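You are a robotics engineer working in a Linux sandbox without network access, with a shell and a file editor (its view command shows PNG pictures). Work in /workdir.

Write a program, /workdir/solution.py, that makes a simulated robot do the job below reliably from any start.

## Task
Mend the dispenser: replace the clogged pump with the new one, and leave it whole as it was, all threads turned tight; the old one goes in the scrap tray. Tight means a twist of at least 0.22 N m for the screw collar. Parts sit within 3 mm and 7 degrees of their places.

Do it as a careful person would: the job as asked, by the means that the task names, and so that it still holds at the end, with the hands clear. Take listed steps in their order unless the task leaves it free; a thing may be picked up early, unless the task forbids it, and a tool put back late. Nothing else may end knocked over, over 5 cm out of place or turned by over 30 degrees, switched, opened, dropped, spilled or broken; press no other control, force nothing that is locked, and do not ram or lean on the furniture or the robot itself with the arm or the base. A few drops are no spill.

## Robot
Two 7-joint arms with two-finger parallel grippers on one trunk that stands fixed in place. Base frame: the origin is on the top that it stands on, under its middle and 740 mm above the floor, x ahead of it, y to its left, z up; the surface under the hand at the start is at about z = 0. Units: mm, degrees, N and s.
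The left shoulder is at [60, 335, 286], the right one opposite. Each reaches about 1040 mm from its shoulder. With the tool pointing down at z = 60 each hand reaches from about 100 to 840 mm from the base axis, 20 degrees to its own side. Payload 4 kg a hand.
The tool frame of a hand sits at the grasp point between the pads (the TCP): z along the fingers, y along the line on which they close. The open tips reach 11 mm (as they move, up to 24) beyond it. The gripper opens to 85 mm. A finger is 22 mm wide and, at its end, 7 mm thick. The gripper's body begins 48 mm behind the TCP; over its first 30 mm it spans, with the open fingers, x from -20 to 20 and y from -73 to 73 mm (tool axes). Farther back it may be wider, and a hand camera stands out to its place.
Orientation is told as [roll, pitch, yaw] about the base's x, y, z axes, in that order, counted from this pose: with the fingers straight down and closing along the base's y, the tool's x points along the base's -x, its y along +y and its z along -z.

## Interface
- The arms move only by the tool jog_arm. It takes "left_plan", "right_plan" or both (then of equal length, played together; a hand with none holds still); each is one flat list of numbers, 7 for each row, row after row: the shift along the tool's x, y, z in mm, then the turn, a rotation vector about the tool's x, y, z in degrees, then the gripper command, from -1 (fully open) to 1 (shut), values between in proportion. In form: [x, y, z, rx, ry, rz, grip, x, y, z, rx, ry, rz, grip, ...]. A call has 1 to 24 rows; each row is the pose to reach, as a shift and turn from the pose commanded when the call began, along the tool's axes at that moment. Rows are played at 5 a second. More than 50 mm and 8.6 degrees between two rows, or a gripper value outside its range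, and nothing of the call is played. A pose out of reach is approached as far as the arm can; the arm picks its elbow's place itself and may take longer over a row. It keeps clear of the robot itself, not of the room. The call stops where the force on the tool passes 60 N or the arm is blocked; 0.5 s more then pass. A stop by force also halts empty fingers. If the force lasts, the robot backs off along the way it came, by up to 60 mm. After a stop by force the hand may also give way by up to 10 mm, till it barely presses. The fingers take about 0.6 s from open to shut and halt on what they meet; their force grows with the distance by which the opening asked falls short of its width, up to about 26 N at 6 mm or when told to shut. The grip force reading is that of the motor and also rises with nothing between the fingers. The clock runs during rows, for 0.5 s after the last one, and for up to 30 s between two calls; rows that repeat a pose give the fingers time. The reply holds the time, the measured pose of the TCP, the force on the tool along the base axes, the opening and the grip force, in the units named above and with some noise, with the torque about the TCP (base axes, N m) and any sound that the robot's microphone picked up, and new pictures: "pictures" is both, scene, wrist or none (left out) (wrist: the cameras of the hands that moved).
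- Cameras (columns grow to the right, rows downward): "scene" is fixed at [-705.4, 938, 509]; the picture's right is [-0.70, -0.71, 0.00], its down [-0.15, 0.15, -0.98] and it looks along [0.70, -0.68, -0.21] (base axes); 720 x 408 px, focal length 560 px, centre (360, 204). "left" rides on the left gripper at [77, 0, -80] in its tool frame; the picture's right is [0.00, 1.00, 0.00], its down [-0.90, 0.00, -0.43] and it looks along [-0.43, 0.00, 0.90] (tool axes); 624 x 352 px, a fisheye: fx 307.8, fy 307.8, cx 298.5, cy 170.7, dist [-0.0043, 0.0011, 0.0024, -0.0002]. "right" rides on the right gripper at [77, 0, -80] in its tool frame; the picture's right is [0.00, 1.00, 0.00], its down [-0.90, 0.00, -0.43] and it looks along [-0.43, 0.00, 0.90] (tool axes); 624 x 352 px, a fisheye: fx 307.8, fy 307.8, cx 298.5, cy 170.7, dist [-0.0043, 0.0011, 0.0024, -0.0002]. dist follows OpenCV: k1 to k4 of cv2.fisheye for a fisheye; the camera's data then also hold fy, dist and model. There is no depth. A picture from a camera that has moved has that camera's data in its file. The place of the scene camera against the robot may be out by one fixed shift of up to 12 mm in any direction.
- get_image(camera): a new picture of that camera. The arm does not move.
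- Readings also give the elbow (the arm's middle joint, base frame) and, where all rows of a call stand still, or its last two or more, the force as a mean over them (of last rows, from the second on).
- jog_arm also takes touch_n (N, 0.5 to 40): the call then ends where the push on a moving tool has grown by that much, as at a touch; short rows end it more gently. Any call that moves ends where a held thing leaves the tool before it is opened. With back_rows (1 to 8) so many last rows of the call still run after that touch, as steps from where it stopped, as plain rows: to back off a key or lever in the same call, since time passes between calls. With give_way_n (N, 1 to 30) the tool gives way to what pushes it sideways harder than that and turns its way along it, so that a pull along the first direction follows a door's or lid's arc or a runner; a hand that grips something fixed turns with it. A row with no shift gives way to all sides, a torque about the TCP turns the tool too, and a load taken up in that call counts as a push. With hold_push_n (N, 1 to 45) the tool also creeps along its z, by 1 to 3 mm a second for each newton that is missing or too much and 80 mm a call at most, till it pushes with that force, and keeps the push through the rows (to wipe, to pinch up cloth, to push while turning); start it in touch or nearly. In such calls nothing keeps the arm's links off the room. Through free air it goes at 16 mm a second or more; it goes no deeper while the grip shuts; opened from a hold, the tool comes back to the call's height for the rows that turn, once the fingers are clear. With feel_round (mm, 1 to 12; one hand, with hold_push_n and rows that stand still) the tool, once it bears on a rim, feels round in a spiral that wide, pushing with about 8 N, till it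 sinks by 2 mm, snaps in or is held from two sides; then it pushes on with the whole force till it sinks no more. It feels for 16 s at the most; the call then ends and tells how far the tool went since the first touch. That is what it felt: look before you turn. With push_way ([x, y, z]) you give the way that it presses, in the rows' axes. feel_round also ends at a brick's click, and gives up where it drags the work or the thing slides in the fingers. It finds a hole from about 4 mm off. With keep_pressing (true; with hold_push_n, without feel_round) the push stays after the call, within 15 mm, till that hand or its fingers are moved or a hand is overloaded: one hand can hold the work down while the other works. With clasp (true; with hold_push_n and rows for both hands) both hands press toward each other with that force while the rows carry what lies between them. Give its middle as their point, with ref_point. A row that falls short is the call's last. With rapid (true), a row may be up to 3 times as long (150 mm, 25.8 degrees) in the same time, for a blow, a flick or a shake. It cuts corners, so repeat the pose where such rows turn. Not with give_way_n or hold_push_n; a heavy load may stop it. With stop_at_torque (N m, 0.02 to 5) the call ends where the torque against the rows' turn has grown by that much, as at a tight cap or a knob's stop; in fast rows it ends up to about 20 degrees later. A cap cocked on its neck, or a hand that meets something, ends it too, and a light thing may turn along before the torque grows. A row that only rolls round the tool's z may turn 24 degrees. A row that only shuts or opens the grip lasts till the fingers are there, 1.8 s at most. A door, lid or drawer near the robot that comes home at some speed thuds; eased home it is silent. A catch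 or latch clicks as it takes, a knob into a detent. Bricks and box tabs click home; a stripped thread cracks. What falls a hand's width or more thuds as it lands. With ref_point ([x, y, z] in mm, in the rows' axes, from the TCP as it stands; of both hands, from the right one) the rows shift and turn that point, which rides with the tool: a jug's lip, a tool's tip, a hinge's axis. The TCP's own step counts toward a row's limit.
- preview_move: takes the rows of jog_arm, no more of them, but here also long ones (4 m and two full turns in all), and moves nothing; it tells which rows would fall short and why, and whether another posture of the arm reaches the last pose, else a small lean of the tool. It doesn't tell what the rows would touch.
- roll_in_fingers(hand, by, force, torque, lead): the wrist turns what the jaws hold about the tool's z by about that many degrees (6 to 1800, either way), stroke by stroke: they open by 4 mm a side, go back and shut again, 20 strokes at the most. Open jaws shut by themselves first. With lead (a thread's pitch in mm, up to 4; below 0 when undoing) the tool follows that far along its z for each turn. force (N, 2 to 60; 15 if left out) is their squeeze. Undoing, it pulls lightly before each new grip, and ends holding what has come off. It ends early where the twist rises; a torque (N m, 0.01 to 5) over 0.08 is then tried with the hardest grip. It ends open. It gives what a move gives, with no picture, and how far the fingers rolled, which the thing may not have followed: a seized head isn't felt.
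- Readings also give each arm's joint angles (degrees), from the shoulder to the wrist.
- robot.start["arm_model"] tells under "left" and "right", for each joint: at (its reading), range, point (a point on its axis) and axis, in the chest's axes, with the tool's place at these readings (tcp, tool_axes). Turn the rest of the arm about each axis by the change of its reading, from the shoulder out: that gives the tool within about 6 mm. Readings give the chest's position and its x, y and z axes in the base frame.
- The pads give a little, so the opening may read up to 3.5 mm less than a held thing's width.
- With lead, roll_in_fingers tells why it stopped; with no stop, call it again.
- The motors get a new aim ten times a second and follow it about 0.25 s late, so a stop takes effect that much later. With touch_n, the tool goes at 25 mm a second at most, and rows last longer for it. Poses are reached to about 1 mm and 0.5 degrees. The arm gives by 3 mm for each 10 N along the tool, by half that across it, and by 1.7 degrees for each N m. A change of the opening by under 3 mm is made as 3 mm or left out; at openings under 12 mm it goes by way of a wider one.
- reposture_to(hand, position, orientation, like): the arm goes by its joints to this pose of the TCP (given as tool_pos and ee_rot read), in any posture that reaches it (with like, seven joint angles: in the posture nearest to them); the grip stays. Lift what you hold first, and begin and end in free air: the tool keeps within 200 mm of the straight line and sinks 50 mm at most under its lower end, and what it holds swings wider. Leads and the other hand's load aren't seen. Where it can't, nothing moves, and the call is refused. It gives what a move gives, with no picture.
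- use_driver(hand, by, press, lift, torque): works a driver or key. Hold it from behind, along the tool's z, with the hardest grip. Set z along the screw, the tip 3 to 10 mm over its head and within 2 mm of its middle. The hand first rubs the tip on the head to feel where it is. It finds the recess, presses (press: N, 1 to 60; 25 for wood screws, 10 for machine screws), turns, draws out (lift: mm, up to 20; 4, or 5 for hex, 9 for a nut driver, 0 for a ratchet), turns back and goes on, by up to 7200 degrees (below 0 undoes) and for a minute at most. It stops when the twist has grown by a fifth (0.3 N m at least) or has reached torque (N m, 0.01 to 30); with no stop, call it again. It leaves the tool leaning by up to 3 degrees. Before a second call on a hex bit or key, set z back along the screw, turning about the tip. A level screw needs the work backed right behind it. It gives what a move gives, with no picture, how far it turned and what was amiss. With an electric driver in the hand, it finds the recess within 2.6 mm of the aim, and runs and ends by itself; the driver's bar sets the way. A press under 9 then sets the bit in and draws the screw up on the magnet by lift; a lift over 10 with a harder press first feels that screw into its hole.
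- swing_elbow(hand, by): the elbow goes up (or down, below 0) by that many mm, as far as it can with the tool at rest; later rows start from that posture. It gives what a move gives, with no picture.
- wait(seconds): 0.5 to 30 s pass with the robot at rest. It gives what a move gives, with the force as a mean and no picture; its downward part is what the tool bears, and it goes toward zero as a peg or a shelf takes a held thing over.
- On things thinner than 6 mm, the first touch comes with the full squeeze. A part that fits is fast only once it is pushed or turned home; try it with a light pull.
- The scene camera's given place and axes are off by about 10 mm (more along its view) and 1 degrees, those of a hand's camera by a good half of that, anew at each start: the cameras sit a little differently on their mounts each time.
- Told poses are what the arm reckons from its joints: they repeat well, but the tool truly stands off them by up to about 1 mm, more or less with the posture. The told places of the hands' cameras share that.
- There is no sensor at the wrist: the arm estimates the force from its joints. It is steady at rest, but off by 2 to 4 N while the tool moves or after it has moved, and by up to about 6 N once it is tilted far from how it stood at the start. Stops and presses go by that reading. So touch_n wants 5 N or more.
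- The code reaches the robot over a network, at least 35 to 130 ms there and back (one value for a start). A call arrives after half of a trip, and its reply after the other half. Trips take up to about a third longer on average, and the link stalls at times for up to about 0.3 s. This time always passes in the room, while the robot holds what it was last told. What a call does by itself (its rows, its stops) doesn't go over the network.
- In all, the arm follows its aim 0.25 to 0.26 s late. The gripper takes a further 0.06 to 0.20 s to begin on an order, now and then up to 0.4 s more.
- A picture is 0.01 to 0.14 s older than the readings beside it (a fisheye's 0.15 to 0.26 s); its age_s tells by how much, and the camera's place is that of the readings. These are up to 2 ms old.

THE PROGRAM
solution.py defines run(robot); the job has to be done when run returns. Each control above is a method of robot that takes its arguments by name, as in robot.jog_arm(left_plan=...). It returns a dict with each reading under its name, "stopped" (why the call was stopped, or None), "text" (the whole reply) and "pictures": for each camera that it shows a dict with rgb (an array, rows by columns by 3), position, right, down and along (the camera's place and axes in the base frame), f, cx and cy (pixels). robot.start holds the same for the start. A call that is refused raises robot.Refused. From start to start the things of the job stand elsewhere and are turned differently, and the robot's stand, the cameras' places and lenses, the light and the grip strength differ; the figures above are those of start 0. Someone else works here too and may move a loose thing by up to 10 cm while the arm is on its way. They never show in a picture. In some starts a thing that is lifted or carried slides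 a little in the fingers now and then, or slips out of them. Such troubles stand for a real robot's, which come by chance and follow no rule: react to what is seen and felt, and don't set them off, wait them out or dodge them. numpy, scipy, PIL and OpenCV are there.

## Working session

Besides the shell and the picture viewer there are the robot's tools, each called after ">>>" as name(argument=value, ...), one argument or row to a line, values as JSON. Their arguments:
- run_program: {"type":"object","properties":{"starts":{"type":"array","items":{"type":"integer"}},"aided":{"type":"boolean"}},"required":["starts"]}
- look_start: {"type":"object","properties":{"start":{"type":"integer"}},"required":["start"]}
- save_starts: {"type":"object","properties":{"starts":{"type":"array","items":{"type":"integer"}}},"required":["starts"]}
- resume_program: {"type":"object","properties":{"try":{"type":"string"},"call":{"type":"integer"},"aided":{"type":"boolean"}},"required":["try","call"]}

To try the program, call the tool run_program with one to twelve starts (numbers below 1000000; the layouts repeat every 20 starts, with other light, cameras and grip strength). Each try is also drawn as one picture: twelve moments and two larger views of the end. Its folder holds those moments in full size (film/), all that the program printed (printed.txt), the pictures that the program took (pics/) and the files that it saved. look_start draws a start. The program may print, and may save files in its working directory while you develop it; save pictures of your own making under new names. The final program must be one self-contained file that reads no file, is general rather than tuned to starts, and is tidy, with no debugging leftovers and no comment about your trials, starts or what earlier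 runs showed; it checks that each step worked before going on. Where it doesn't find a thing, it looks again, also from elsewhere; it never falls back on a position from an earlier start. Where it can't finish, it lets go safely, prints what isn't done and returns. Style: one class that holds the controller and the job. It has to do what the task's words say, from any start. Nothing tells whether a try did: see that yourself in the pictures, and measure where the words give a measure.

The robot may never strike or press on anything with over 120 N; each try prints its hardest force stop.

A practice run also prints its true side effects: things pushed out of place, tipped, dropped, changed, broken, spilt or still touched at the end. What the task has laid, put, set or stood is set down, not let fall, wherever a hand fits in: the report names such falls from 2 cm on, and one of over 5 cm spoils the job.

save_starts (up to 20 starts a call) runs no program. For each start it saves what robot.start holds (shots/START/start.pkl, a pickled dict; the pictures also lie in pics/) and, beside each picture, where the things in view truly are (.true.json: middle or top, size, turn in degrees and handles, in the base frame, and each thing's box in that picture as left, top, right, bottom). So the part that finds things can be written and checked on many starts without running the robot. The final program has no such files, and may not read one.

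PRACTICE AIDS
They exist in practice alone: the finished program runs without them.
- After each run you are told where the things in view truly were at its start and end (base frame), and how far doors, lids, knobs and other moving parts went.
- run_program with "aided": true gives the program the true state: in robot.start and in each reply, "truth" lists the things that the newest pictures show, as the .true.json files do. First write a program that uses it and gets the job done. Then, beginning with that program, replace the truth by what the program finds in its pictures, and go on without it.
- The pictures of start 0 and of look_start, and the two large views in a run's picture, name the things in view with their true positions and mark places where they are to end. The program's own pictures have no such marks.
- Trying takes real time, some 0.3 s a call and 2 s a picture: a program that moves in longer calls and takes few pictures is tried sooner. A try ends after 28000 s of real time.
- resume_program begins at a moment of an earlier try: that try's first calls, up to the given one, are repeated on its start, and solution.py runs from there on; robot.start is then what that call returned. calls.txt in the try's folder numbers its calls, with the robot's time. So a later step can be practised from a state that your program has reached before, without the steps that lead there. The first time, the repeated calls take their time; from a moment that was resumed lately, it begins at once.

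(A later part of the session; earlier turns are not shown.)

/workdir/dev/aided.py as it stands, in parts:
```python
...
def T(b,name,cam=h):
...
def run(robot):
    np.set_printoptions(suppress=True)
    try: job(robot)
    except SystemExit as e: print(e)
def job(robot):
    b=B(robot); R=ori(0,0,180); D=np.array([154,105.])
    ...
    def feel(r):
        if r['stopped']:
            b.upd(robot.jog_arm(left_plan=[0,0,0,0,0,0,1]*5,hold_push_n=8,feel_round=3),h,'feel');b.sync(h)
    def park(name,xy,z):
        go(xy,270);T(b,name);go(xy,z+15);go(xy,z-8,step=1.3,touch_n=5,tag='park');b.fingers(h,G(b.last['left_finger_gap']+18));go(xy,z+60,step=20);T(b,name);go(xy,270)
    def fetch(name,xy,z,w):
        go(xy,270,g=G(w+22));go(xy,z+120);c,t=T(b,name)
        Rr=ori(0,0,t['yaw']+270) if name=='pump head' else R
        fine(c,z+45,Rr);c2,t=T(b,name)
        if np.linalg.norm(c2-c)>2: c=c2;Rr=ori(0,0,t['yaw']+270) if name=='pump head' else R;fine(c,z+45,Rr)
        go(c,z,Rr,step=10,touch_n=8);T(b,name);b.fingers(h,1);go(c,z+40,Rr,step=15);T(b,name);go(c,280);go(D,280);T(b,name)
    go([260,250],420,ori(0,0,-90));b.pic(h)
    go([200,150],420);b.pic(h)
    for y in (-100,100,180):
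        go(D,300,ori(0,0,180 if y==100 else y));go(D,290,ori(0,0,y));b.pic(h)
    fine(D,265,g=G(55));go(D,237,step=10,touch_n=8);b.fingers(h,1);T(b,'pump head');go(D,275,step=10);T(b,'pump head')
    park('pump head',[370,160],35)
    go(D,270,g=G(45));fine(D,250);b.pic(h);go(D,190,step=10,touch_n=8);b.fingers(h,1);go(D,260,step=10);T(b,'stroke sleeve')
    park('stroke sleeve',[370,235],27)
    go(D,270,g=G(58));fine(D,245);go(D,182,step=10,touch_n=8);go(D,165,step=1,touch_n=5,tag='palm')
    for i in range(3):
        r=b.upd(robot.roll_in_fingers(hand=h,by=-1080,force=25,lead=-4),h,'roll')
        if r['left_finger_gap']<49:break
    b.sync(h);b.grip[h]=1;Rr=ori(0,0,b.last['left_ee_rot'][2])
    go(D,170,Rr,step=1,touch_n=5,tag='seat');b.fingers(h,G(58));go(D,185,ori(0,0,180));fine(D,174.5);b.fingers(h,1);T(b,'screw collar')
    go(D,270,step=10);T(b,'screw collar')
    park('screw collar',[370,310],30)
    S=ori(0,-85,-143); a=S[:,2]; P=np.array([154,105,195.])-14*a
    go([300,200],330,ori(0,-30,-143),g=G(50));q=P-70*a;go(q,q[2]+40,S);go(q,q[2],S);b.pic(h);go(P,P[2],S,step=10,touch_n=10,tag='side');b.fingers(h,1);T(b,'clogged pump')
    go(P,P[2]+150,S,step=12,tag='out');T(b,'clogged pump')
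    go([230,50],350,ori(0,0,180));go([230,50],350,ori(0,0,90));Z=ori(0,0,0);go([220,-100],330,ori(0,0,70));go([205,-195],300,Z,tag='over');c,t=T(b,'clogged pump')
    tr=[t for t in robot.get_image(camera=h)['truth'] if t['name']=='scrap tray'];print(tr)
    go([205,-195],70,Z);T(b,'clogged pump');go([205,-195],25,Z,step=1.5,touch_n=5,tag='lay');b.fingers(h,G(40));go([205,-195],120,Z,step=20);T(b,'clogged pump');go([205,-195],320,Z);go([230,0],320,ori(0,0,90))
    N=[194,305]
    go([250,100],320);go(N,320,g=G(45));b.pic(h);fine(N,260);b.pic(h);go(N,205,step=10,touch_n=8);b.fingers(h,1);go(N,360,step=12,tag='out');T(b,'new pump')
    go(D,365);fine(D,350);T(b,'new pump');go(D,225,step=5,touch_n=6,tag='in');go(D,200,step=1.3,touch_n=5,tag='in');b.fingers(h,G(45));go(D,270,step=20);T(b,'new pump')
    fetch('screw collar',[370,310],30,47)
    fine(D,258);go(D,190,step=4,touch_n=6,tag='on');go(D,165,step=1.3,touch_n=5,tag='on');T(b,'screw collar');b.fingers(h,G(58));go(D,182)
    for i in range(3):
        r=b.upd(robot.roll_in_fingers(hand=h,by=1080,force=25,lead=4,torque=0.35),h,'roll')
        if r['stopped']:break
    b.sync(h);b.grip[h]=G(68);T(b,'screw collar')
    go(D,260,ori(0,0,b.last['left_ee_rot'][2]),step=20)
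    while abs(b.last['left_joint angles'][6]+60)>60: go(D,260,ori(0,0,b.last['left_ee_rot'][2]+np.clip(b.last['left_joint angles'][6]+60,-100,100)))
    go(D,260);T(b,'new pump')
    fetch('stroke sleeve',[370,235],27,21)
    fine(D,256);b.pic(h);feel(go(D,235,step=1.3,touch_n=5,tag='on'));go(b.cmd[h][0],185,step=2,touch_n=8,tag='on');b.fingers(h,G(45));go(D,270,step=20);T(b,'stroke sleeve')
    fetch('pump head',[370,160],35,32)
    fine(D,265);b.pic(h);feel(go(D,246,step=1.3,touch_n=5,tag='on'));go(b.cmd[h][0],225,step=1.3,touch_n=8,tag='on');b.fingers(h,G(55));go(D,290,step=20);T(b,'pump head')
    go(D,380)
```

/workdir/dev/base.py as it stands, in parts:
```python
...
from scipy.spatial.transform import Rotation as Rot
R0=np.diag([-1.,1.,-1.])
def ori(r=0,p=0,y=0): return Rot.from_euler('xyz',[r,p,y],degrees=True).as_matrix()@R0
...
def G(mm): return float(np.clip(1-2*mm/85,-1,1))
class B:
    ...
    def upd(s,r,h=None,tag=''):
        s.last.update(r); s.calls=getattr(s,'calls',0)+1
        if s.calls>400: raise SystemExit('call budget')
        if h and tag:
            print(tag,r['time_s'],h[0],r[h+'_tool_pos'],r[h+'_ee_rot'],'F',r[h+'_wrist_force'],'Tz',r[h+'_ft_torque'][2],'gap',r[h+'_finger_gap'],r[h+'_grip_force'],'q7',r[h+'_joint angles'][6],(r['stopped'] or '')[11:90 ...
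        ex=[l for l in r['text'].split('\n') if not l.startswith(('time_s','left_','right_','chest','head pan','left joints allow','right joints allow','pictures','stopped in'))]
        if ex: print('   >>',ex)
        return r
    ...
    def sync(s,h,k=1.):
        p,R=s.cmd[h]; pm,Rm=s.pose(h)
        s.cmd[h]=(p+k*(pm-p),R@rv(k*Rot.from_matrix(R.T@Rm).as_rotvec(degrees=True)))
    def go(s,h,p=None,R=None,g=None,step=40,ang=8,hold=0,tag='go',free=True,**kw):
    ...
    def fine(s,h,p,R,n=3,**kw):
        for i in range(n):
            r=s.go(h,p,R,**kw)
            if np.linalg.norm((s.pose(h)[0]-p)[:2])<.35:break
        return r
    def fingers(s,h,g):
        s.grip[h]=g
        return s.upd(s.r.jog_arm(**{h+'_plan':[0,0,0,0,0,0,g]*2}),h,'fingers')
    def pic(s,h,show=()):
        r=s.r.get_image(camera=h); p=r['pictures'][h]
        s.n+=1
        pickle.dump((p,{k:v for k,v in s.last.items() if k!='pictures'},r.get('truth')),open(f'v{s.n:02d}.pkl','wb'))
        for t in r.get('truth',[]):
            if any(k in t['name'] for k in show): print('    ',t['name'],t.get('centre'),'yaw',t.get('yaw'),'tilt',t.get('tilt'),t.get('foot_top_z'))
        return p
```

>>> resume_program(
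  try="010_start1",
  call=137,
  aided=true,
)

```text
start 1: the program ran to its end; ended at 435 s after 129 calls; force stops 0; side effects: none; picture: runs/012_start1/film.png
truly, at the start (base frame, mm): new pump middle [194.0, 305.0, 116.0], turned -90.0 degrees; stroke sleeve middle [154.0, 105.0, 173.0], turned -90.0 degrees; pump head middle [127.0, 105.0, 218.0], turned -90.0 degrees; screw collar middle [154.0, 105.0, 146.0], turned -90.0 degrees; clogged pump middle [154.0, 105.0, 123.0], turned -90.0 degrees; scrap tray top [134.0, -195.0, 4.0], turned -90.0 degrees; leaflet middle [387.0, -141.0, 133.0], turned -89.0 degrees
truly, at the end (base frame, mm): new pump middle [154.0, 106.0, 122.0], turned -92.0 degrees; stroke sleeve middle [371.0, 236.0, 10.0], turned -90.0 degrees; pump head middle [344.0, 161.0, 16.0], turned -91.0 degrees; screw collar middle [154.0, 105.0, 146.0], turned -27.0 degrees; clogged pump middle [133.0, -194.0, 18.0], turned 81.0 degrees; scrap tray top [134.0, -195.0, 4.0], turned -90.0 degrees; slow hardener can middle [154.0, 105.0, 79.0], turned -91.0 degrees; scrap tray middle [134.0, -195.0, 16.0], turned -90.0 degrees; leaflet middle [387.0, -141.0, 133.0], turned -89.0 degrees
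0 59.8 [0.0, -1.0, 0.1] 0.01 46.0  (-133.0, 0, [144.0, 163.0])
   held 0.02
1 59.9 [-0.4, -1.1, -0.6] 0.04 45.5  (107.0, 0, [142.0, 161.0])
   held 0.01
2 60.1 [-0.6, -1.2, -0.4] -0.03 45.5  (-13.0, 0, [141.0, 160.0])
   held 0.0
3 60.2 [-1.5, 0.7, -0.3] 0.07 45.5  (-134.0, 0, [140.0, 159.0])
   held 0.01
4 60.1 [-0.7, -0.4, 2.8] -0.04 45.2  (107.0, 0, [138.0, 157.0])
   held 0.01
5 59.9 [-1.4, 0.4, -0.5] 0.12 45.2  (-13.0, 0, [137.0, 156.0])
   held 0.06
6 169.6 [-0.5, -1.5, -0.7] -0.13 45.2 row 4  (-24.0, 0, [137.0, 156.0])
   held -0.01
7 177.0 [0.2, -1.5, -1.1] -0.32 45.5 row 3  (-23.0, 0, [137.0, 156.0])
   held -0.32
8 174.3 [-1.3, -0.4, -0.6] -0.38 20.8 row 3  (-23.0, 0, [137.0, 156.0])
   held -0.32
9 176.9 [0.1, -1.7, -1.1] -0.28 45.5 row 3  (-22.0, 0, [137.0, 156.0])
   held -0.35
10 178.2 [-1.5, 1.5, 0.6] -0.13 20.8 row 2  (-22.0, 0, [137.0, 156.0])
   held -0.2
11 167.2 [-0.6, -1.0, -1.0] -0.05 20.3 row 3  (-24.0, 0, [137.0, 156.0])
   held -0.01
12 166.2 [-1.3, 0.9, -1.7] -0.07 20.8 row 4  (-24.0, 0, [137.0, 156.0])
   held -0.02
13 178.9 [-0.4, 1.5, 3.5] -0.04 45.5 row 2  (-22.0, 0, [137.0, 156.0])
   held -0.08
[0.07, 0.06, 0.07]
[0.04, -0.03, 0.0]
1 0.15 0.7 46.0 (-23.0, 0, [137.0, 156.0])
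2 0.43 0.5 46.0 (-24.0, 0, [137.0, 156.0])
3 0.38 0.1 45.5 (-24.0, 0, [137.0, 156.0])
4 0.24 -0.8 45.5 (-24.0, 0, [137.0, 156.0])
5 0.12 -0.9 45.2 (-24.0, 0, [137.0, 156.0])
6 0.34 -0.4 45.2 (-24.0, 0, [137.0, 156.0])
7 0.56 -0.2 44.7 (-24.0, 0, [137.0, 156.0])
8 0.45 -0.2 44.7 (-25.0, 0, [137.0, 156.0])
9 0.91 -0.5 45.2 (-25.0, 0, [137.0, 156.0])
10 1.05 -0.5 45.2 (-26.0, 0, [137.0, 156.0])
11 0.8 -1.0 45.2 (-26.0, 0, [137.0, 156.0])
12 1.08 -1.4 45.5 (-27.0, 0, [137.0, 156.0])
13 0.88 -1.5 45.5 (-27.0, 0, [137.0, 156.0])
14 0.86 -1.4 46.0 (-27.0, 0, [137.0, 156.0])
[-0.2, -0.18, -0.2] (-27.0, 0, [137.0, 156.0])
```

```bash
cd /workdir
python3 - <<'EOF'
s=open('dev/base.py').read()
s=s.replace("R0=np.diag","import builtins\nLOG=open('log.txt','w')\ndef print(*a): builtins.print(*a,file=LOG,flush=True)\nTR=[]\nR0=np.diag",1)
s=s.replace("        if h and tag:","        TR.append(({k:v for k,v in r.items() if k!='pictures'}))\n        if h and tag:")
open('dev/base.py','w').write(s)
s=open('dev/aided.py').read()
s=s.replace("    except SystemExit as e: print(e)\n","    except SystemExit as e: builtins.print(e)\n    pickle.dump(TR,open('tr.pkl','wb'))\n")
s=s.replace("    go([260,250],420,ori(0,0,-90));b.pic(h)\n    go([200,150],420);b.pic(h)\n","    b.upd(robot.swing_elbow(hand='right',by=150),'right','swing');print(b.last['right_elbow'])\n    go([300,300],420,ori(0,0,-90))\n    go([330,230],420);b.pic(h);go([200,230],420);b.pic(h);go([200,-50],420);b.pic(h);go([330,-50],420);b.pic(h);go(D,420)\n")
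a=s.index("b.fingers(h,G(58));go(D,182)\n"); e=s.index("    go(D,260);T(b,'new pump')")
s=s[:a]+"""b.fingers(h,G(58))
    for i in range(12):
        go(D,173.8);b.go(h,g=1,tag='',free=False)
        r=go(D,173,ori(0,0,60),ang=5,free=False,touch_n=40,stop_at_torque=0.3,tag='stroke') if 0 else b.go(h,[*D,173],ori(0,0,60),ang=5,free=False,stop_at_torque=0.3,tag='stroke')
        b.go(h,g=G(58),tag='',free=False)
        if r['stopped']:
            go(D,173);t0=b.go(h,g=1,tag='',free=False)['left_ft_torque'][2];v=[]
            for k in range(1,13):
                v.append(round(b.go(h,None,ori(0,0,180-1.5*k),ang=1.6,free=False,tag='')['left_ft_torque'][2]-t0,2))
                if v[-1]>.38:break
            g=b.last['left_finger_gap'];t1=b.go(h,g=G(58),tag='',free=False)['left_ft_torque'][2];print('twist',v,'held',round(v[-1]+t0-t1,2),g)
            if v[-1]+t0-t1>.27:break
    go(D,250,b.cmd[h][1],step=20)
    for y in (-100,180,100): go(D,250,ori(0,0,y));T(b,'screw collar')
"""+s[e:]
s=s.replace("""        if r['stopped']:
            b.upd(robot.jog_arm(left_plan=[0,0,0,0,0,0,1]*5,hold_push_n=8,feel_round=3),h,'feel');b.sync(h)""","""        if r['stopped']:
            z=r['left_tool_pos'][2]
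            r=b.upd(robot.jog_arm(left_plan=[0,0,0,0,0,0,1]*5,hold_push_n=8),h,'push');b.sync(h)
            if z-r['left_tool_pos'][2]<3: b.upd(robot.jog_arm(left_plan=[0,0,0,0,0,0,1]*5,hold_push_n=8,feel_round=3),h,'feel');b.sync(h)""")
s=s.replace("""        go(c,z,Rr,step=10,touch_n=8);T(b,name);b.fingers""","""        go(c,z,Rr,step=10,touch_n=8);c2,t=T(b,name)
        if np.linalg.norm(c2-c)>2: go(c,z+120);T(b,name);c=c2;Rr=ori(0,0,t['yaw']+270) if name=='pump head' else R;go(c,z+120);fine(c,z+45,Rr);go(c,z,Rr,step=10,touch_n=8)
        b.fingers""")
s=s.replace("    go(D,380)","    go(D,380);T(b,'pump head')")
s=s.replace("go(N,320,g=G(45));b.pic(h);","go(N,320,g=G(45));b.pic(h);go(N,270,ori(0,0,-100));b.pic(h);go(N,270);go(N,270,ori(0,0,100));b.pic(h);")
open('dev/aided.py','w').write(s)
EOF
cat dev/base.py dev/aided.py > solution.py; grep -n 'while' solution.py; python3 -m py_compile solution.py
```

```text
(no output)
```

>>> run_program(
  starts=[6,7,8,9,11,12,13,14,15,17,18,19],
  aided=true,
)

```text
start 6: the program ran to its end; ended at 435 s after 241 calls; force stops 0; side effects: none; picture: runs/013_start6/film.png
truly, at the start (base frame, mm): new pump middle [194.0, 305.0, 116.0], turned -90.0 degrees; stroke sleeve middle [154.0, 105.0, 173.0], turned -90.0 degrees; pump head middle [127.0, 105.0, 218.0], turned -90.0 degrees; screw collar middle [154.0, 105.0, 146.0], turned -90.0 degrees; clogged pump middle [154.0, 105.0, 123.0], turned -90.0 degrees; scrap tray top [134.0, -195.0, 4.0], turned -90.0 degrees; leaflet middle [393.0, -165.0, 133.0], turned -90.0 degrees
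truly, at the end (base frame, mm): new pump middle [154.0, 104.0, 122.0], turned -137.0 degrees; stroke sleeve middle [154.0, 105.0, 173.0], turned -89.0 degrees; pump head middle [127.0, 105.0, 218.0], turned -90.0 degrees; screw collar middle [154.0, 105.0, 146.0], turned -91.0 degrees; clogged pump middle [132.0, -196.0, 18.0], turned 86.0 degrees; scrap tray top [134.0, -195.0, 4.0], turned -90.0 degrees; slow hardener can middle [154.0, 105.0, 79.0], turned -91.0 degrees; leaflet middle [393.0, -165.0, 133.0], turned -90.0 degrees

start 7: the program ran to its end; ended at 488 s after 269 calls; force stops 0; side effects: none; picture: runs/013_start7/film.png
truly, at the start (base frame, mm): new pump middle [194.0, 305.0, 116.0], turned -90.0 degrees; stroke sleeve middle [154.0, 105.0, 173.0], turned -90.0 degrees; pump head middle [127.0, 105.0, 218.0], turned -90.0 degrees; screw collar middle [154.0, 105.0, 146.0], turned -90.0 degrees; clogged pump middle [154.0, 105.0, 123.0], turned -90.0 degrees; scrap tray top [134.0, -195.0, 4.0], turned -90.0 degrees; leaflet middle [393.0, -165.0, 133.0], turned -90.0 degrees
truly, at the end (base frame, mm): new pump middle [154.0, 104.0, 122.0], turned -88.0 degrees; stroke sleeve middle [154.0, 105.0, 173.0], turned -91.0 degrees; pump head middle [127.0, 107.0, 218.0], turned -96.0 degrees; screw collar middle [154.0, 105.0, 146.0], turned -23.0 degrees; clogged pump middle [133.0, -196.0, 18.0], turned 86.0 degrees; scrap tray top [134.0, -195.0, 4.0], turned -90.0 degrees; slow hardener can middle [154.0, 105.0, 79.0], turned -91.0 degrees; leaflet middle [393.0, -165.0, 133.0], turned -90.0 degrees

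start 8: the program ran to its end; ended at 506 s after 272 calls; force stops 0; side effects: none; picture: runs/013_start8/film.png
truly, at the start (base frame, mm): new pump middle [194.0, 305.0, 116.0], turned -90.0 degrees; stroke sleeve middle [154.0, 105.0, 173.0], turned -90.0 degrees; pump head middle [127.0, 105.0, 218.0], turned -90.0 degrees; screw collar middle [154.0, 105.0, 146.0], turned -90.0 degrees; clogged pump middle [154.0, 105.0, 123.0], turned -90.0 degrees; scrap tray top [134.0, -195.0, 4.0], turned -90.0 degrees; leaflet middle [393.0, -165.0, 133.0], turned -90.0 degrees
truly, at the end (base frame, mm): new pump middle [154.0, 105.0, 122.0], turned 177.0 degrees; stroke sleeve middle [154.0, 105.0, 173.0], turned -88.0 degrees; pump head middle [127.0, 105.0, 218.0], turned -90.0 degrees; screw collar middle [154.0, 105.0, 146.0], turned 1.0 degrees; clogged pump middle [132.0, -195.0, 18.0], turned 86.0 degrees; scrap tray top [134.0, -195.0, 4.0], turned -90.0 degrees; slow hardener can middle [154.0, 105.0, 79.0], turned -90.0 degrees; leaflet middle [393.0, -165.0, 133.0], turned -90.0 degrees

start 9: the program ran to its end; ended at 472 s after 245 calls; force stops 0; side effects: none; picture: runs/013_start9/film.png
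truly, at the start (base frame, mm): new pump middle [194.0, 305.0, 116.0], turned -90.0 degrees; stroke sleeve middle [154.0, 105.0, 173.0], turned -90.0 degrees; pump head middle [127.0, 105.0, 218.0], turned -90.0 degrees; screw collar middle [154.0, 105.0, 146.0], turned -90.0 degrees; clogged pump middle [154.0, 105.0, 123.0], turned -90.0 degrees; scrap tray top [134.0, -195.0, 4.0], turned -90.0 degrees; leaflet middle [393.0, -165.0, 133.0], turned -90.0 degrees
truly, at the end (base frame, mm): new pump middle [154.0, 104.0, 122.0], turned 139.0 degrees; stroke sleeve middle [155.0, 105.0, 173.0], turned -90.0 degrees; pump head middle [127.0, 104.0, 218.0], turned -90.0 degrees; screw collar middle [155.0, 105.0, 146.0], turned -21.0 degrees; clogged pump middle [134.0, -195.0, 18.0], turned 86.0 degrees; scrap tray top [134.0, -195.0, 4.0], turned -90.0 degrees; slow hardener can middle [155.0, 105.0, 79.0], turned -90.0 degrees; leaflet middle [393.0, -165.0, 133.0], turned -90.0 degrees

start 11: the program ran to its end; ended at 439 s after 240 calls; force stops 0; side effects: none; picture: runs/013_start11/film.png
truly, at the start (base frame, mm): new pump middle [194.0, 305.0, 116.0], turned -90.0 degrees; stroke sleeve middle [154.0, 105.0, 173.0], turned -90.0 degrees; pump head middle [127.0, 105.0, 218.0], turned -90.0 degrees; screw collar middle [154.0, 105.0, 146.0], turned -90.0 degrees; clogged pump middle [154.0, 105.0, 123.0], turned -90.0 degrees; scrap tray top [134.0, -195.0, 4.0], turned -90.0 degrees; leaflet middle [393.0, -165.0, 133.0], turned -90.0 degrees
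truly, at the end (base frame, mm): new pump middle [154.0, 105.0, 122.0], turned -162.0 degrees; stroke sleeve middle [154.0, 104.0, 173.0], turned -90.0 degrees; pump head middle [128.0, 104.0, 218.0], turned -90.0 degrees; screw collar middle [154.0, 105.0, 146.0], turned -92.0 degrees; clogged pump middle [132.0, -195.0, 18.0], turned 86.0 degrees; scrap tray top [134.0, -195.0, 4.0], turned -90.0 degrees; slow hardener can middle [154.0, 105.0, 79.0], turned -91.0 degrees; leaflet middle [393.0, -165.0, 133.0], turned -90.0 degrees

start 12: the program ran to its end; ended at 458 s after 255 calls; force stops 0; side effects: none; picture: runs/013_start12/film.png
truly, at the start (base frame, mm): new pump middle [194.0, 305.0, 116.0], turned -90.0 degrees; stroke sleeve middle [154.0, 105.0, 173.0], turned -90.0 degrees; pump head middle [127.0, 105.0, 218.0], turned -90.0 degrees; screw collar middle [154.0, 105.0, 146.0], turned -90.0 degrees; clogged pump middle [154.0, 105.0, 123.0], turned -90.0 degrees; scrap tray top [134.0, -195.0, 4.0], turned -90.0 degrees; leaflet middle [393.0, -165.0, 133.0], turned -90.0 degrees
truly, at the end (base frame, mm): new pump middle [154.0, 105.0, 122.0], turned 156.0 degrees; stroke sleeve middle [154.0, 105.0, 173.0], turned -90.0 degrees; pump head middle [476.0, 118.0, 11.0], turned 80.0 degrees; screw collar middle [154.0, 105.0, 146.0], turned -85.0 degrees; clogged pump middle [132.0, -195.0, 18.0], turned 86.0 degrees; scrap tray top [134.0, -195.0, 4.0], turned -90.0 degrees; slow hardener can middle [154.0, 105.0, 79.0], turned -91.0 degrees; leaflet middle [393.0, -165.0, 133.0], turned -90.0 degrees
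stop

start 13: the program ran to its end; ended at 504 s after 282 calls; force stops 0; side effects: none; picture: runs/013_start13/film.png
truly, at the start (base frame, mm): new pump middle [194.0, 305.0, 116.0], turned -90.0 degrees; stroke sleeve middle [154.0, 105.0, 173.0], turned -90.0 degrees; pump head middle [127.0, 105.0, 218.0], turned -90.0 degrees; screw collar middle [154.0, 105.0, 146.0], turned -90.0 degrees; clogged pump middle [154.0, 105.0, 123.0], turned -90.0 degrees; scrap tray top [134.0, -195.0, 4.0], turned -90.0 degrees; leaflet middle [393.0, -165.0, 133.0], turned -90.0 degrees
truly, at the end (base frame, mm): new pump middle [154.0, 105.0, 122.0], turned 179.0 degrees; stroke sleeve middle [154.0, 105.0, 173.0], turned -92.0 degrees; pump head middle [127.0, 105.0, 218.0], turned -90.0 degrees; screw collar middle [154.0, 105.0, 146.0], turned -26.0 degrees; clogged pump middle [130.0, -185.0, 18.0], turned 66.0 degrees; scrap tray top [134.0, -195.0, 4.0], turned -90.0 degrees; slow hardener can middle [154.0, 105.0, 79.0], turned -91.0 degrees; leaflet middle [393.0, -165.0, 133.0], turned -90.0 degrees

start 14: the program ran to its end; ended at 459 s after 257 calls; force stops 0; side effects: none; picture: runs/013_start14/film.png
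truly, at the start (base frame, mm): new pump middle [194.0, 305.0, 116.0], turned -90.0 degrees; stroke sleeve middle [154.0, 105.0, 173.0], turned -90.0 degrees; pump head middle [127.0, 105.0, 218.0], turned -90.0 degrees; screw collar middle [154.0, 105.0, 146.0], turned -90.0 degrees; clogged pump middle [154.0, 105.0, 123.0], turned -90.0 degrees; scrap tray top [134.0, -195.0, 4.0], turned -90.0 degrees; leaflet middle [393.0, -165.0, 133.0], turned -90.0 degrees
truly, at the end (base frame, mm): new pump middle [155.0, 105.0, 122.0], turned -97.0 degrees; stroke sleeve middle [154.0, 105.0, 173.0], turned -90.0 degrees; pump head middle [127.0, 105.0, 218.0], turned -89.0 degrees; screw collar middle [154.0, 105.0, 146.0], turned -93.0 degrees; clogged pump middle [132.0, -195.0, 18.0], turned 86.0 degrees; scrap tray top [134.0, -195.0, 4.0], turned -90.0 degrees; slow hardener can middle [154.0, 105.0, 79.0], turned -91.0 degrees; leaflet middle [369.0, -158.0, 133.0], turned -84.0 degrees

start 15: the program ran to its end; ended at 448 s after 249 calls; force stops 0; side effects: none; picture: runs/013_start15/film.png
truly, at the start (base frame, mm): new pump middle [194.0, 305.0, 116.0], turned -90.0 degrees; stroke sleeve middle [154.0, 105.0, 173.0], turned -90.0 degrees; pump head middle [127.0, 105.0, 218.0], turned -90.0 degrees; screw collar middle [154.0, 105.0, 146.0], turned -90.0 degrees; clogged pump middle [154.0, 105.0, 123.0], turned -90.0 degrees; scrap tray top [134.0, -195.0, 4.0], turned -90.0 degrees; leaflet middle [393.0, -165.0, 133.0], turned -90.0 degrees
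truly, at the end (base frame, mm): new pump middle [155.0, 105.0, 122.0], turned 110.0 degrees; stroke sleeve middle [155.0, 105.0, 173.0], turned -90.0 degrees; pump head middle [128.0, 105.0, 218.0], turned -89.0 degrees; screw collar middle [155.0, 105.0, 146.0], turned -24.0 degrees; clogged pump middle [131.0, -194.0, 18.0], turned 86.0 degrees; scrap tray top [134.0, -195.0, 4.0], turned -90.0 degrees; slow hardener can middle [155.0, 105.0, 79.0], turned -90.0 degrees; leaflet middle [393.0, -165.0, 133.0], turned -90.0 degrees

start 17: the program ran to its end; ended at 235 s after 246 calls; force stops 0; side effects: none; picture: runs/013_start17/film.png
truly, at the start (base frame, mm): new pump middle [194.0, 305.0, 116.0], turned -90.0 degrees; stroke sleeve middle [154.0, 105.0, 173.0], turned -90.0 degrees; pump head middle [127.0, 105.0, 218.0], turned -90.0 degrees; screw collar middle [154.0, 105.0, 146.0], turned -90.0 degrees; clogged pump middle [154.0, 105.0, 123.0], turned -90.0 degrees; scrap tray top [134.0, -195.0, 4.0], turned -90.0 degrees; leaflet middle [393.0, -165.0, 133.0], turned -90.0 degrees
truly, at the end (base frame, mm): new pump middle [194.0, 305.0, 116.0], turned -90.0 degrees; stroke sleeve middle [154.0, 105.0, 173.0], turned -90.0 degrees; pump head middle [127.0, 105.0, 218.0], turned -90.0 degrees; screw collar middle [154.0, 105.0, 146.0], turned -90.0 degrees; clogged pump middle [154.0, 105.0, 123.0], turned -90.0 degrees; scrap tray top [134.0, -195.0, 4.0], turned -90.0 degrees; slow hardener can middle [154.0, 105.0, 79.0], turned -90.0 degrees; leaflet middle [393.0, -165.0, 133.0], turned -90.0 degrees
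stop

start 18: the program ran to its end; ended at 484 s after 268 calls; force stops 0; side effects: none; picture: runs/013_start18/film.png
truly, at the start (base frame, mm): new pump middle [194.0, 305.0, 116.0], turned -90.0 degrees; stroke sleeve middle [154.0, 105.0, 173.0], turned -90.0 degrees; pump head middle [127.0, 105.0, 218.0], turned -90.0 degrees; screw collar middle [154.0, 105.0, 146.0], turned -90.0 degrees; clogged pump middle [154.0, 105.0, 123.0], turned -90.0 degrees; scrap tray top [134.0, -195.0, 4.0], turned -90.0 degrees; leaflet middle [393.0, -165.0, 133.0], turned -90.0 degrees
truly, at the end (base frame, mm): new pump middle [154.0, 104.0, 122.0], turned -93.0 degrees; stroke sleeve middle [154.0, 105.0, 173.0], turned -90.0 degrees; pump head middle [127.0, 108.0, 218.0], turned -97.0 degrees; screw collar middle [154.0, 105.0, 146.0], turned -21.0 degrees; clogged pump middle [132.0, -196.0, 18.0], turned 86.0 degrees; scrap tray top [134.0, -195.0, 4.0], turned -90.0 degrees; slow hardener can middle [154.0, 105.0, 79.0], turned -91.0 degrees; leaflet middle [393.0, -165.0, 133.0], turned -90.0 degrees

start 19: the program ran to its end; ended at 245 s after 117 calls; force stops 0; side effects: none; picture: runs/013_start19/film.png
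truly, at the start (base frame, mm): new pump middle [194.0, 305.0, 116.0], turned -90.0 degrees; stroke sleeve middle [154.0, 105.0, 173.0], turned -90.0 degrees; pump head middle [127.0, 105.0, 218.0], turned -90.0 degrees; screw collar middle [154.0, 105.0, 146.0], turned -90.0 degrees; clogged pump middle [154.0, 105.0, 123.0], turned -90.0 degrees; scrap tray top [134.0, -195.0, 4.0], turned -90.0 degrees; leaflet middle [393.0, -165.0, 133.0], turned -90.0 degrees
truly, at the end (base frame, mm): new pump middle [194.0, 305.0, 116.0], turned -100.0 degrees; stroke sleeve middle [371.0, 235.0, 10.0], turned -90.0 degrees; pump head middle [343.0, 160.0, 16.0], turned -89.0 degrees; screw collar middle [370.0, 310.0, 10.0], turned -20.0 degrees; clogged pump middle [133.0, -196.0, 18.0], turned 86.0 degrees; scrap tray top [134.0, -195.0, 4.0], turned -90.0 degrees; slow hardener can middle [154.0, 105.0, 79.0], turned -90.0 degrees; leaflet middle [393.0, -165.0, 133.0], turned -90.0 degrees
stop
```

```bash
cd /workdir; for s in 12 17 19; do echo == $s; tail -14 runs/013_start$s/log.txt | grep -v "collar\|clogged"| sed 's/  */ /g' | cut -c1-260; done; head -5 runs/013_start17/log.txt | cut -c1-250; grep -h '>>' runs/013*/log.txt | sed 's/[0-9.]\+/N/g' | sort | uniq -c | cut -c1-200; grep 'twist' runs/013*/log.txt | cut -c10-
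```

```text
== 12
 pump head [344. 159. 16.] yaw -90.0 tilt 0 rel [-26.9 -0.1 18.9] gap 54.0 t 450.9
fingers 452.6 l [370.6, 159.1, 35.2] [-0.1, -0.2, -179.9] F [0.9, -0.5, -1.0] Tz -0.22 gap 31.5 22.9 q7 30.7 
 pump head [344. 158. 56.] yaw -90.0 tilt 0 rel [-26.7 0.8 19.2] gap 31.5 t 454.0
STOP stopped in row 4 (left hand): the held thing left the tool; the commanded pose is now the measured one 455.2 [370.6, 159.2, 186.2] 0.0
 new pump [154.0, 105.0, 122.0] yaw 156.0 tilt 0 [24.0, 221.0]
 stroke sleeve [154.0, 105.0, 173.0] yaw -90.0 tilt 0 [163.0, 183.0]
 pump head [476.0, 118.0, 11.0] yaw 80.0 tilt 80 [-15.0, 36.0]
 new pump [154.0, 105.0, 122.0] yaw 156.0 tilt 0 [24.0, 221.0]
 stroke sleeve [154.0, 105.0, 173.0] yaw -90.0 tilt 0 [163.0, 183.0]
 pump head [476.0, 118.0, 11.0] yaw 80.0 tilt 80 [-15.0, 36.0]
== 17
stroke 230.1 l [187.5, 197.1, 250.9] [0.4, -1.3, -143.1] F [1.4, -1.6, 0.0] Tz 0.08 gap 0.0 28.8 q7 175.2 
 >> ['left hand out of reach, approached as far as the arm can: row 1 (row 1: joint 1, 7 at its end (1 is at the shoulder); short by 4.0 mm and 5.0 degrees)']
 >> ["left hand out of reach, approached as far as the arm can: row 1 (row 1: the arm would meet the robot's body; short by 18.0 mm and 0.0 degrees)", 'stops so far: 1']
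STOP stopped in row 1 (left hand): the arm was blocked (arm near the robot's body); the commanded pose is now the measured one 232.2 [187.5, 197.1, 250.8] 58.0
 new pump [194.0, 305.0, 116.0] yaw -90.0 tilt 0 [17.0, 214.0]
 stroke sleeve [154.0, 105.0, 173.0] yaw -90.0 tilt 0 [163.0, 183.0]
 pump head [127.0, 105.0, 218.0] yaw -90.0 tilt 2 [201.0, 235.0]
 new pump [194.0, 305.0, 116.0] yaw -90.0 tilt 0 [17.0, 214.0]
 stroke sleeve [154.0, 105.0, 173.0] yaw -90.0 tilt 0 [163.0, 183.0]
 pump head [127.0, 105.0, 218.0] yaw -90.0 tilt 2 [201.0, 235.0]
== 19
fingers 239.8 l [193.3, 305.1, 204.5] [0.0, 0.0, -180.0] F [-0.1, -1.4, 1.1] Tz -0.05 gap 12.1 36.1 q7 -19.1 
out 242.6 l [192.7, 305.2, 339.1] [0.0, 0.1, -179.9] F [-0.9, -1.0, -0.1] Tz -0.08 gap 0.0 29.0 q7 -20.7 row 12 (left hand): the held thing left the tool; the commanded pose is now the
 >> ['heard: thud']
STOP stopped in row 12 (left hand): the held thing left the tool; the commanded pose is now the measured one 242.6 [192.7, 305.2, 339.1] 0.0
 new pump [194.0, 305.0, 116.0] yaw -100.0 tilt 0 [17.0, 214.0]
 stroke sleeve [371.0, 235.0, 10.0] yaw -90.0 tilt 0 [0.0, 20.0]
 pump head [343.0, 160.0, 16.0] yaw -89.0 tilt 0 [0.0, 31.0]
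 new pump [194.0, 305.0, 116.0] yaw -100.0 tilt 0 [17.0, 214.0]
 stroke sleeve [371.0, 235.0, 10.0] yaw -90.0 tilt 0 [0.0, 20.0]
 pump head [343.0, 160.0, 16.0] yaw -89.0 tilt 0 [0.0, 31.0]
swing 0.9 r [373.2, -335.1, 390.5] [-0.1, -0.1, 0.0] F [-0.1, 0.1, 0.1] Tz 0.02 gap 85.3 0.0 q7 175.3 
   >> ['right hand out of reach, approached as far as the arm can: row 1']
[59.9, -367.0, 705.0]
   >> ['left hand out of reach, approached as far as the arm can: row 10 (row 10: joint 6, 7 at its end (1 is at the shoulder); short by 3.0 mm and 4.0 degrees)']
   >> ['left hand out of reach, approached as far as the arm can: row 1 (row 1: joint 6, 7 at its end (1 is at the shoulder); short by 5.0 mm and 7.0 degrees)']
      1    >> ["left hand out of reach, approached as far as the arm can: row N (row N: the arm would meet the robot's body; short by N mm and N degrees)", 'stops so far: N']
     43    >> ["left hand out of reach, approached as far as the arm can: row N (row N: the arm would meet the robot's body; short by N mm and N degrees)"]
     11    >> ['fingers rolled: -N', 'strokes: N', 'stopped: it has come off its thread and is still held']
      1    >> ['fingers rolled: -N', 'strokes: N']
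      1    >> ['fingers rolled: N', 'strokes: N', 'stopped: the jaws are shut, and hold nothing']
      1    >> ['heard: thud']
      9    >> ['left hand out of reach, approached as far as the arm can: row N (row N: joint N at its end (N is at the shoulder); short by N mm and N degrees)']
    109    >> ['left hand out of reach, approached as far as the arm can: row N (row N: joint N, N at its end (N is at the shoulder); short by N mm and N degrees)']
     12    >> ['right hand out of reach, approached as far as the arm can: row N']
      1    >> ['the left tool went since the first touch: [-N, -N, -N]']
      1    >> ['the left tool went since the first touch: [-N, -N, N]']
start11/log.txt:twist [0.1, 0.48] held 0.46 46.4
start12/log.txt:twist [0.01, -0.09, 0.04, -0.04, 0.0, 0.02, 0.04, -0.03, -0.05, -0.05, 0.03, -0.04] held 0.03 46.8
start12/log.txt:twist [0.08, 0.15, 0.08, 0.2, 0.02, 0.36, 0.31, 0.48] held 0.59 45.2
start13/log.txt:twist [0.04, 0.09, 0.12, 0.22, 0.11, 0.02, 0.11, 0.18, 0.2, 0.18, 0.16, 0.12] held 0.03 46.9
start13/log.txt:twist [-0.16, -0.23, -0.19, -0.23, -0.13, -0.03, -0.03, 0.04, 0.04, -0.04, -0.02, 0.07] held -0.01 45.5
start13/log.txt:twist [0.13, 0.28, 0.11, 0.02, 0.0, 0.05, 0.18, 0.32, 0.61] held 0.58 44.9
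start14/log.txt:twist [0.02, 0.06, 0.08, 0.11, 0.06, 0.12, 0.07, 0.08, 0.08, 0.02, 0.0, -0.01] held 0.02 45.1
start14/log.txt:twist [0.2, 0.29, 0.39] held 0.49 46.3
start15/log.txt:twist [0.36, 0.27, 0.19, 0.15, 0.05, 0.38, 0.45] held 0.45 44.9
start18/log.txt:twist [0.11, 0.18, -0.04, -0.03, 0.2, -0.02, -0.17, -0.06, 0.08, 0.07, 0.15, 0.01] held 0.02 46.8
start18/log.txt:twist [-0.06, 0.07, 0.12, 0.08, -0.01, -0.07, 0.1, 0.14, 0.12, 0.03, 0.05, 0.09] held 0.02 45.3
start18/log.txt:twist [0.34, 0.16, 0.37, 0.42] held 0.28 44.7
start6/log.txt:twist [0.13, 0.44] held 0.53 46.2
start7/log.txt:twist [-0.03, 0.09, 0.05, 0.0, -0.11, -0.18, -0.12, -0.02, -0.04, 0.05, -0.02, -0.1] held -0.0 46.0
start7/log.txt:twist [0.03, 0.07, 0.08, 0.07, 0.03, 0.15, 0.11, 0.11, 0.02, -0.01, -0.05, -0.12] held 0.0 46.7
start7/log.txt:twist [0.11, 0.3, 0.38, 0.28, 0.45] held 0.36 45.2
start8/log.txt:twist [-0.03, 0.02, 0.01, -0.07, -0.08, -0.13, -0.05, -0.06, 0.06, 0.13, 0.07, 0.15] held 0.1 46.8
start8/log.txt:twist [-0.02, 0.11, 0.15, 0.12, 0.14, 0.12, 0.13, 0.12, 0.16, 0.17, 0.21, 0.2] held 0.09 46.3
start8/log.txt:twist [0.3, 0.66] held 0.62 46.3
start9/log.txt:twist [0.07, 0.21, 0.18, 0.14, 0.48] held 0.42 44.6
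```

```bash
cd /workdir; python3 - <<'EOF'
import pickle,glob,numpy as np
from scipy.spatial.transform import Rotation as Rot
np.set_printoptions(suppress=True,precision=1)
for s in (3,6,12,14,17,4):
    d=pickle.load(open(f'shots/{s}/start.pkl','rb')); print(s,d['left_joint angles'],d['right_joint angles'])
R0=np.diag([-1.,1.,-1.])
W={'pump head':(30,33),'stroke sleeve':(19,22),'screw collar':(44,48),'new pump':(11,13),'clogged pump':(11,13)}
for d in sorted(glob.glob('runs/01[03]_*')):
    prev={};lf=None;pos={}
    for f in sorted(glob.glob(d+'/v*.pkl')):
        p,l,T=pickle.load(open(f,'rb'))
        R=Rot.from_euler('xyz',l['left_ee_rot'],degrees=True).as_matrix()@R0; g=l['left_finger_gap']
        for t in T:
            n=t['name']
            if n=='leaflet':
                if lf and lf!=t['centre']: print(d,'leaflet moved by',l['time_s'],l['left_tool_pos'],t['centre'])
                lf=t['centre']
            if n in W:
                rel=R.T@(np.array(t['centre'])-l['left_tool_pos'])
                if W[n][0]<g<W[n][1] and np.linalg.norm(rel)<100:
                    cur=np.r_[rel,t['tilt'],(t['yaw']-l['left_ee_rot'][2])%360]
                    if n in prev and n!='clogged pump' and (np.abs(cur-prev[n])>[1.6,1.6,1.6,1.5,3]).any() or n in prev and np.abs(cur-prev[n])[:3].max()>2.5: print(d[5:],f[-7:-4],n,'slide',prev[n],cur,l['time_s'],g)
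                    prev[n]=cur;pos.pop(n,None)
                else:
                    prev.pop(n,None)
                    if n in pos and np.linalg.norm(np.array(t['centre'])-pos[n])>10 and t['centre'][2]<30: print(d[5:],f[-7:-4],n,'moved',pos[n],t['centre'],t['yaw'],t['tilt'],l['left_tool_pos'])
                    pos[n]=t['centre']
EOF
sed -n 4,8p runs/013_start14/log.txt | cut -c1-200; grep -l 'at its end' runs/013*/log.txt
```

```text
3 [73.3, -20.6, 32.0, 86.2, 11.6, 111.2, 141.3] [90.9, 10.8, 108.6, 92.9, -10.3, 90.5, -162.2]
6 [-70.3, -14.8, -39.6, 82.7, -9.9, 108.5, -151.6] [75.1, -5.7, 70.6, 92.9, 5.4, 88.9, 175.3]
12 [-70.7, -14.0, -43.6, 83.5, -10.1, 106.4, -155.2] [80.7, -7.4, 74.2, 92.9, 7.1, 89.1, 173.2]
14 [-75.7, -14.8, -46.9, 82.1, -11.2, 107.8, -153.6] [77.5, -6.2, 72.5, 92.9, 5.9, 89.0, 174.8]
17 [57.1, -18.6, 24.8, 88.9, 8.1, 107.9, 149.1] [75.1, -5.7, 70.7, 92.9, 5.4, 88.9, 175.3]
4 [-18.8, 13.4, 27.3, 76.6, -6.1, 91.4, -134.6] [78.1, -6.3, 72.9, 92.7, 6.0, 89.1, 174.6]
010_start1 v38 stroke sleeve moved [371.0, 236.0, 10.0] [461.0, 224.0, 10.0] -88.0 0 [370.9, 236.3, 72.1]
010_start1 v41 stroke sleeve slide [-0.3  0.2 17.   0.  92.1] [ -0.5  -0.7  16.8   0.  106. ] 364.8 20.3
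010_start5 v39 stroke sleeve moved [370.0, 235.0, 10.0] [421.0, 300.0, 10.0] -90.0 0 [369.5, 235.8, 27.3]
013_start12 v10 pump head slide [-26.8  -0.8  19.8   2.   90.3] [-27.2   0.9  19.7   2.   89.9] 38.4 31.5
013_start12 v24 clogged pump slide [73.5  0.7 20.5 85.  85.9] [72.7  1.  24.1 82.  83.9] 201.0 11.5
013_start13 v45 stroke sleeve moved [370.0, 235.0, 10.0] [437.0, 215.0, 10.0] -93.0 0 [369.5, 234.8, 26.6]
013_start14 v51 pump head moved [345.0, 159.0, 16.0] [387.0, 95.0, 16.0] -81.0 0 [371.9, 159.3, 80.4]
runs/013_start14 leaflet moved by 446.5 [153.6, 104.7, 278.8] [369.0, -158.0, 133.0]
013_start15 v37 screw collar slide [ -1.2  -0.2  20.3   0.  168.2] [  0.5  -1.3  20.5   0.  169.1] 272.2 46.0
013_start18 v54 pump head slide [-27.4  -0.1  19.1   0.   89.9] [-27.2  -3.2  18.7   2.   83.1] 472.5 31.5
013_start19 v18 screw collar slide [ -0.8   0.5  20.8   0.  169.1] [  0.3  -0.4  20.8   1.  160.2] 169.4 46.5
013_start7 v54 pump head slide [-27.1  -0.4  19.8   0.   89.7] [-26.7  -2.3  18.8   1.   84.2] 474.8 31.5
fingers 32.8 l [153.3, 105.1, 237.2] [-0.3, 0.0, -180.0] F [3.3, -0.1, 1.4] Tz 0.11 gap 31.7 35.0 q7 -25.1 
     pump head [127. 105. 218.] yaw -90.0 tilt 2 rel [-26.3   0.2  19.2] gap 31.7 t 32.8
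     pump head [128. 105. 256.] yaw -90.0 tilt 2 rel [-25.9  -0.2  19.2] gap 31.7 t 34.3
     pump head [344. 161. 250.] yaw -90.0 tilt 2 rel [-26.9  -0.4  19.5] gap 31.7 t 36.5
park 42.1 l [370.2, 159.4, 34.0] [0.1, -0.1, -180.0] F [1.5, 0.8, 1.0] Tz 0.22 gap 31.7 34.0 q7 30.3 row 15 (left hand): the force on the tool changed by as much as was asked; the 
runs/013_start17/log.txt
```

```bash
cd /workdir
python3 - <<'EOF'
import pickle,glob,numpy as np,cv2
ims=[]
for s in (6,7,8,9,11,12,13,14,15,18,19):
    p,l,T=pickle.load(open(f'runs/013_start{s}/v02.pkl','rb')); ims.append(p['rgb']); print(s,p['f'],p['fy'],p['cx'],p['cy'],p['dist'],p['rgb'].shape)
for k in (1,3,4,5): ims.append(pickle.load(open(f'runs/013_start6/v0{k}.pkl','rb'))[0]['rgb'])
W=np.vstack([np.hstack(ims[i:i+3]) for i in range(0,15,3)])
cv2.imwrite('/tmp/s.png',cv2.resize(W[...,::-1],None,fx=.75,fy=.75,interpolation=cv2.INTER_AREA))
EOF
```

```text
6 307.8 307.8 298.5 170.7 [-0.0043  0.0011  0.0024 -0.0002] (352, 624, 3)
7 307.8 307.8 298.5 170.7 [-0.0043  0.0011  0.0024 -0.0002] (352, 624, 3)
8 307.8 307.8 298.5 170.7 [-0.0043  0.0011  0.0024 -0.0002] (352, 624, 3)
9 307.8 307.8 298.5 170.7 [-0.0043  0.0011  0.0024 -0.0002] (352, 624, 3)
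11 307.8 307.8 298.5 170.7 [-0.0043  0.0011  0.0024 -0.0002] (352, 624, 3)
12 307.8 307.8 298.5 170.7 [-0.0043  0.0011  0.0024 -0.0002] (352, 624, 3)
13 307.8 307.8 298.5 170.7 [-0.0043  0.0011  0.0024 -0.0002] (352, 624, 3)
14 307.8 307.8 298.5 170.7 [-0.0043  0.0011  0.0024 -0.0002] (352, 624, 3)
15 307.8 307.8 298.5 170.7 [-0.0043  0.0011  0.0024 -0.0002] (352, 624, 3)
18 307.8 307.8 298.5 170.7 [-0.0043  0.0011  0.0024 -0.0002] (352, 624, 3)
19 307.8 307.8 298.5 170.7 [-0.0043  0.0011  0.0024 -0.0002] (352, 624, 3)
```

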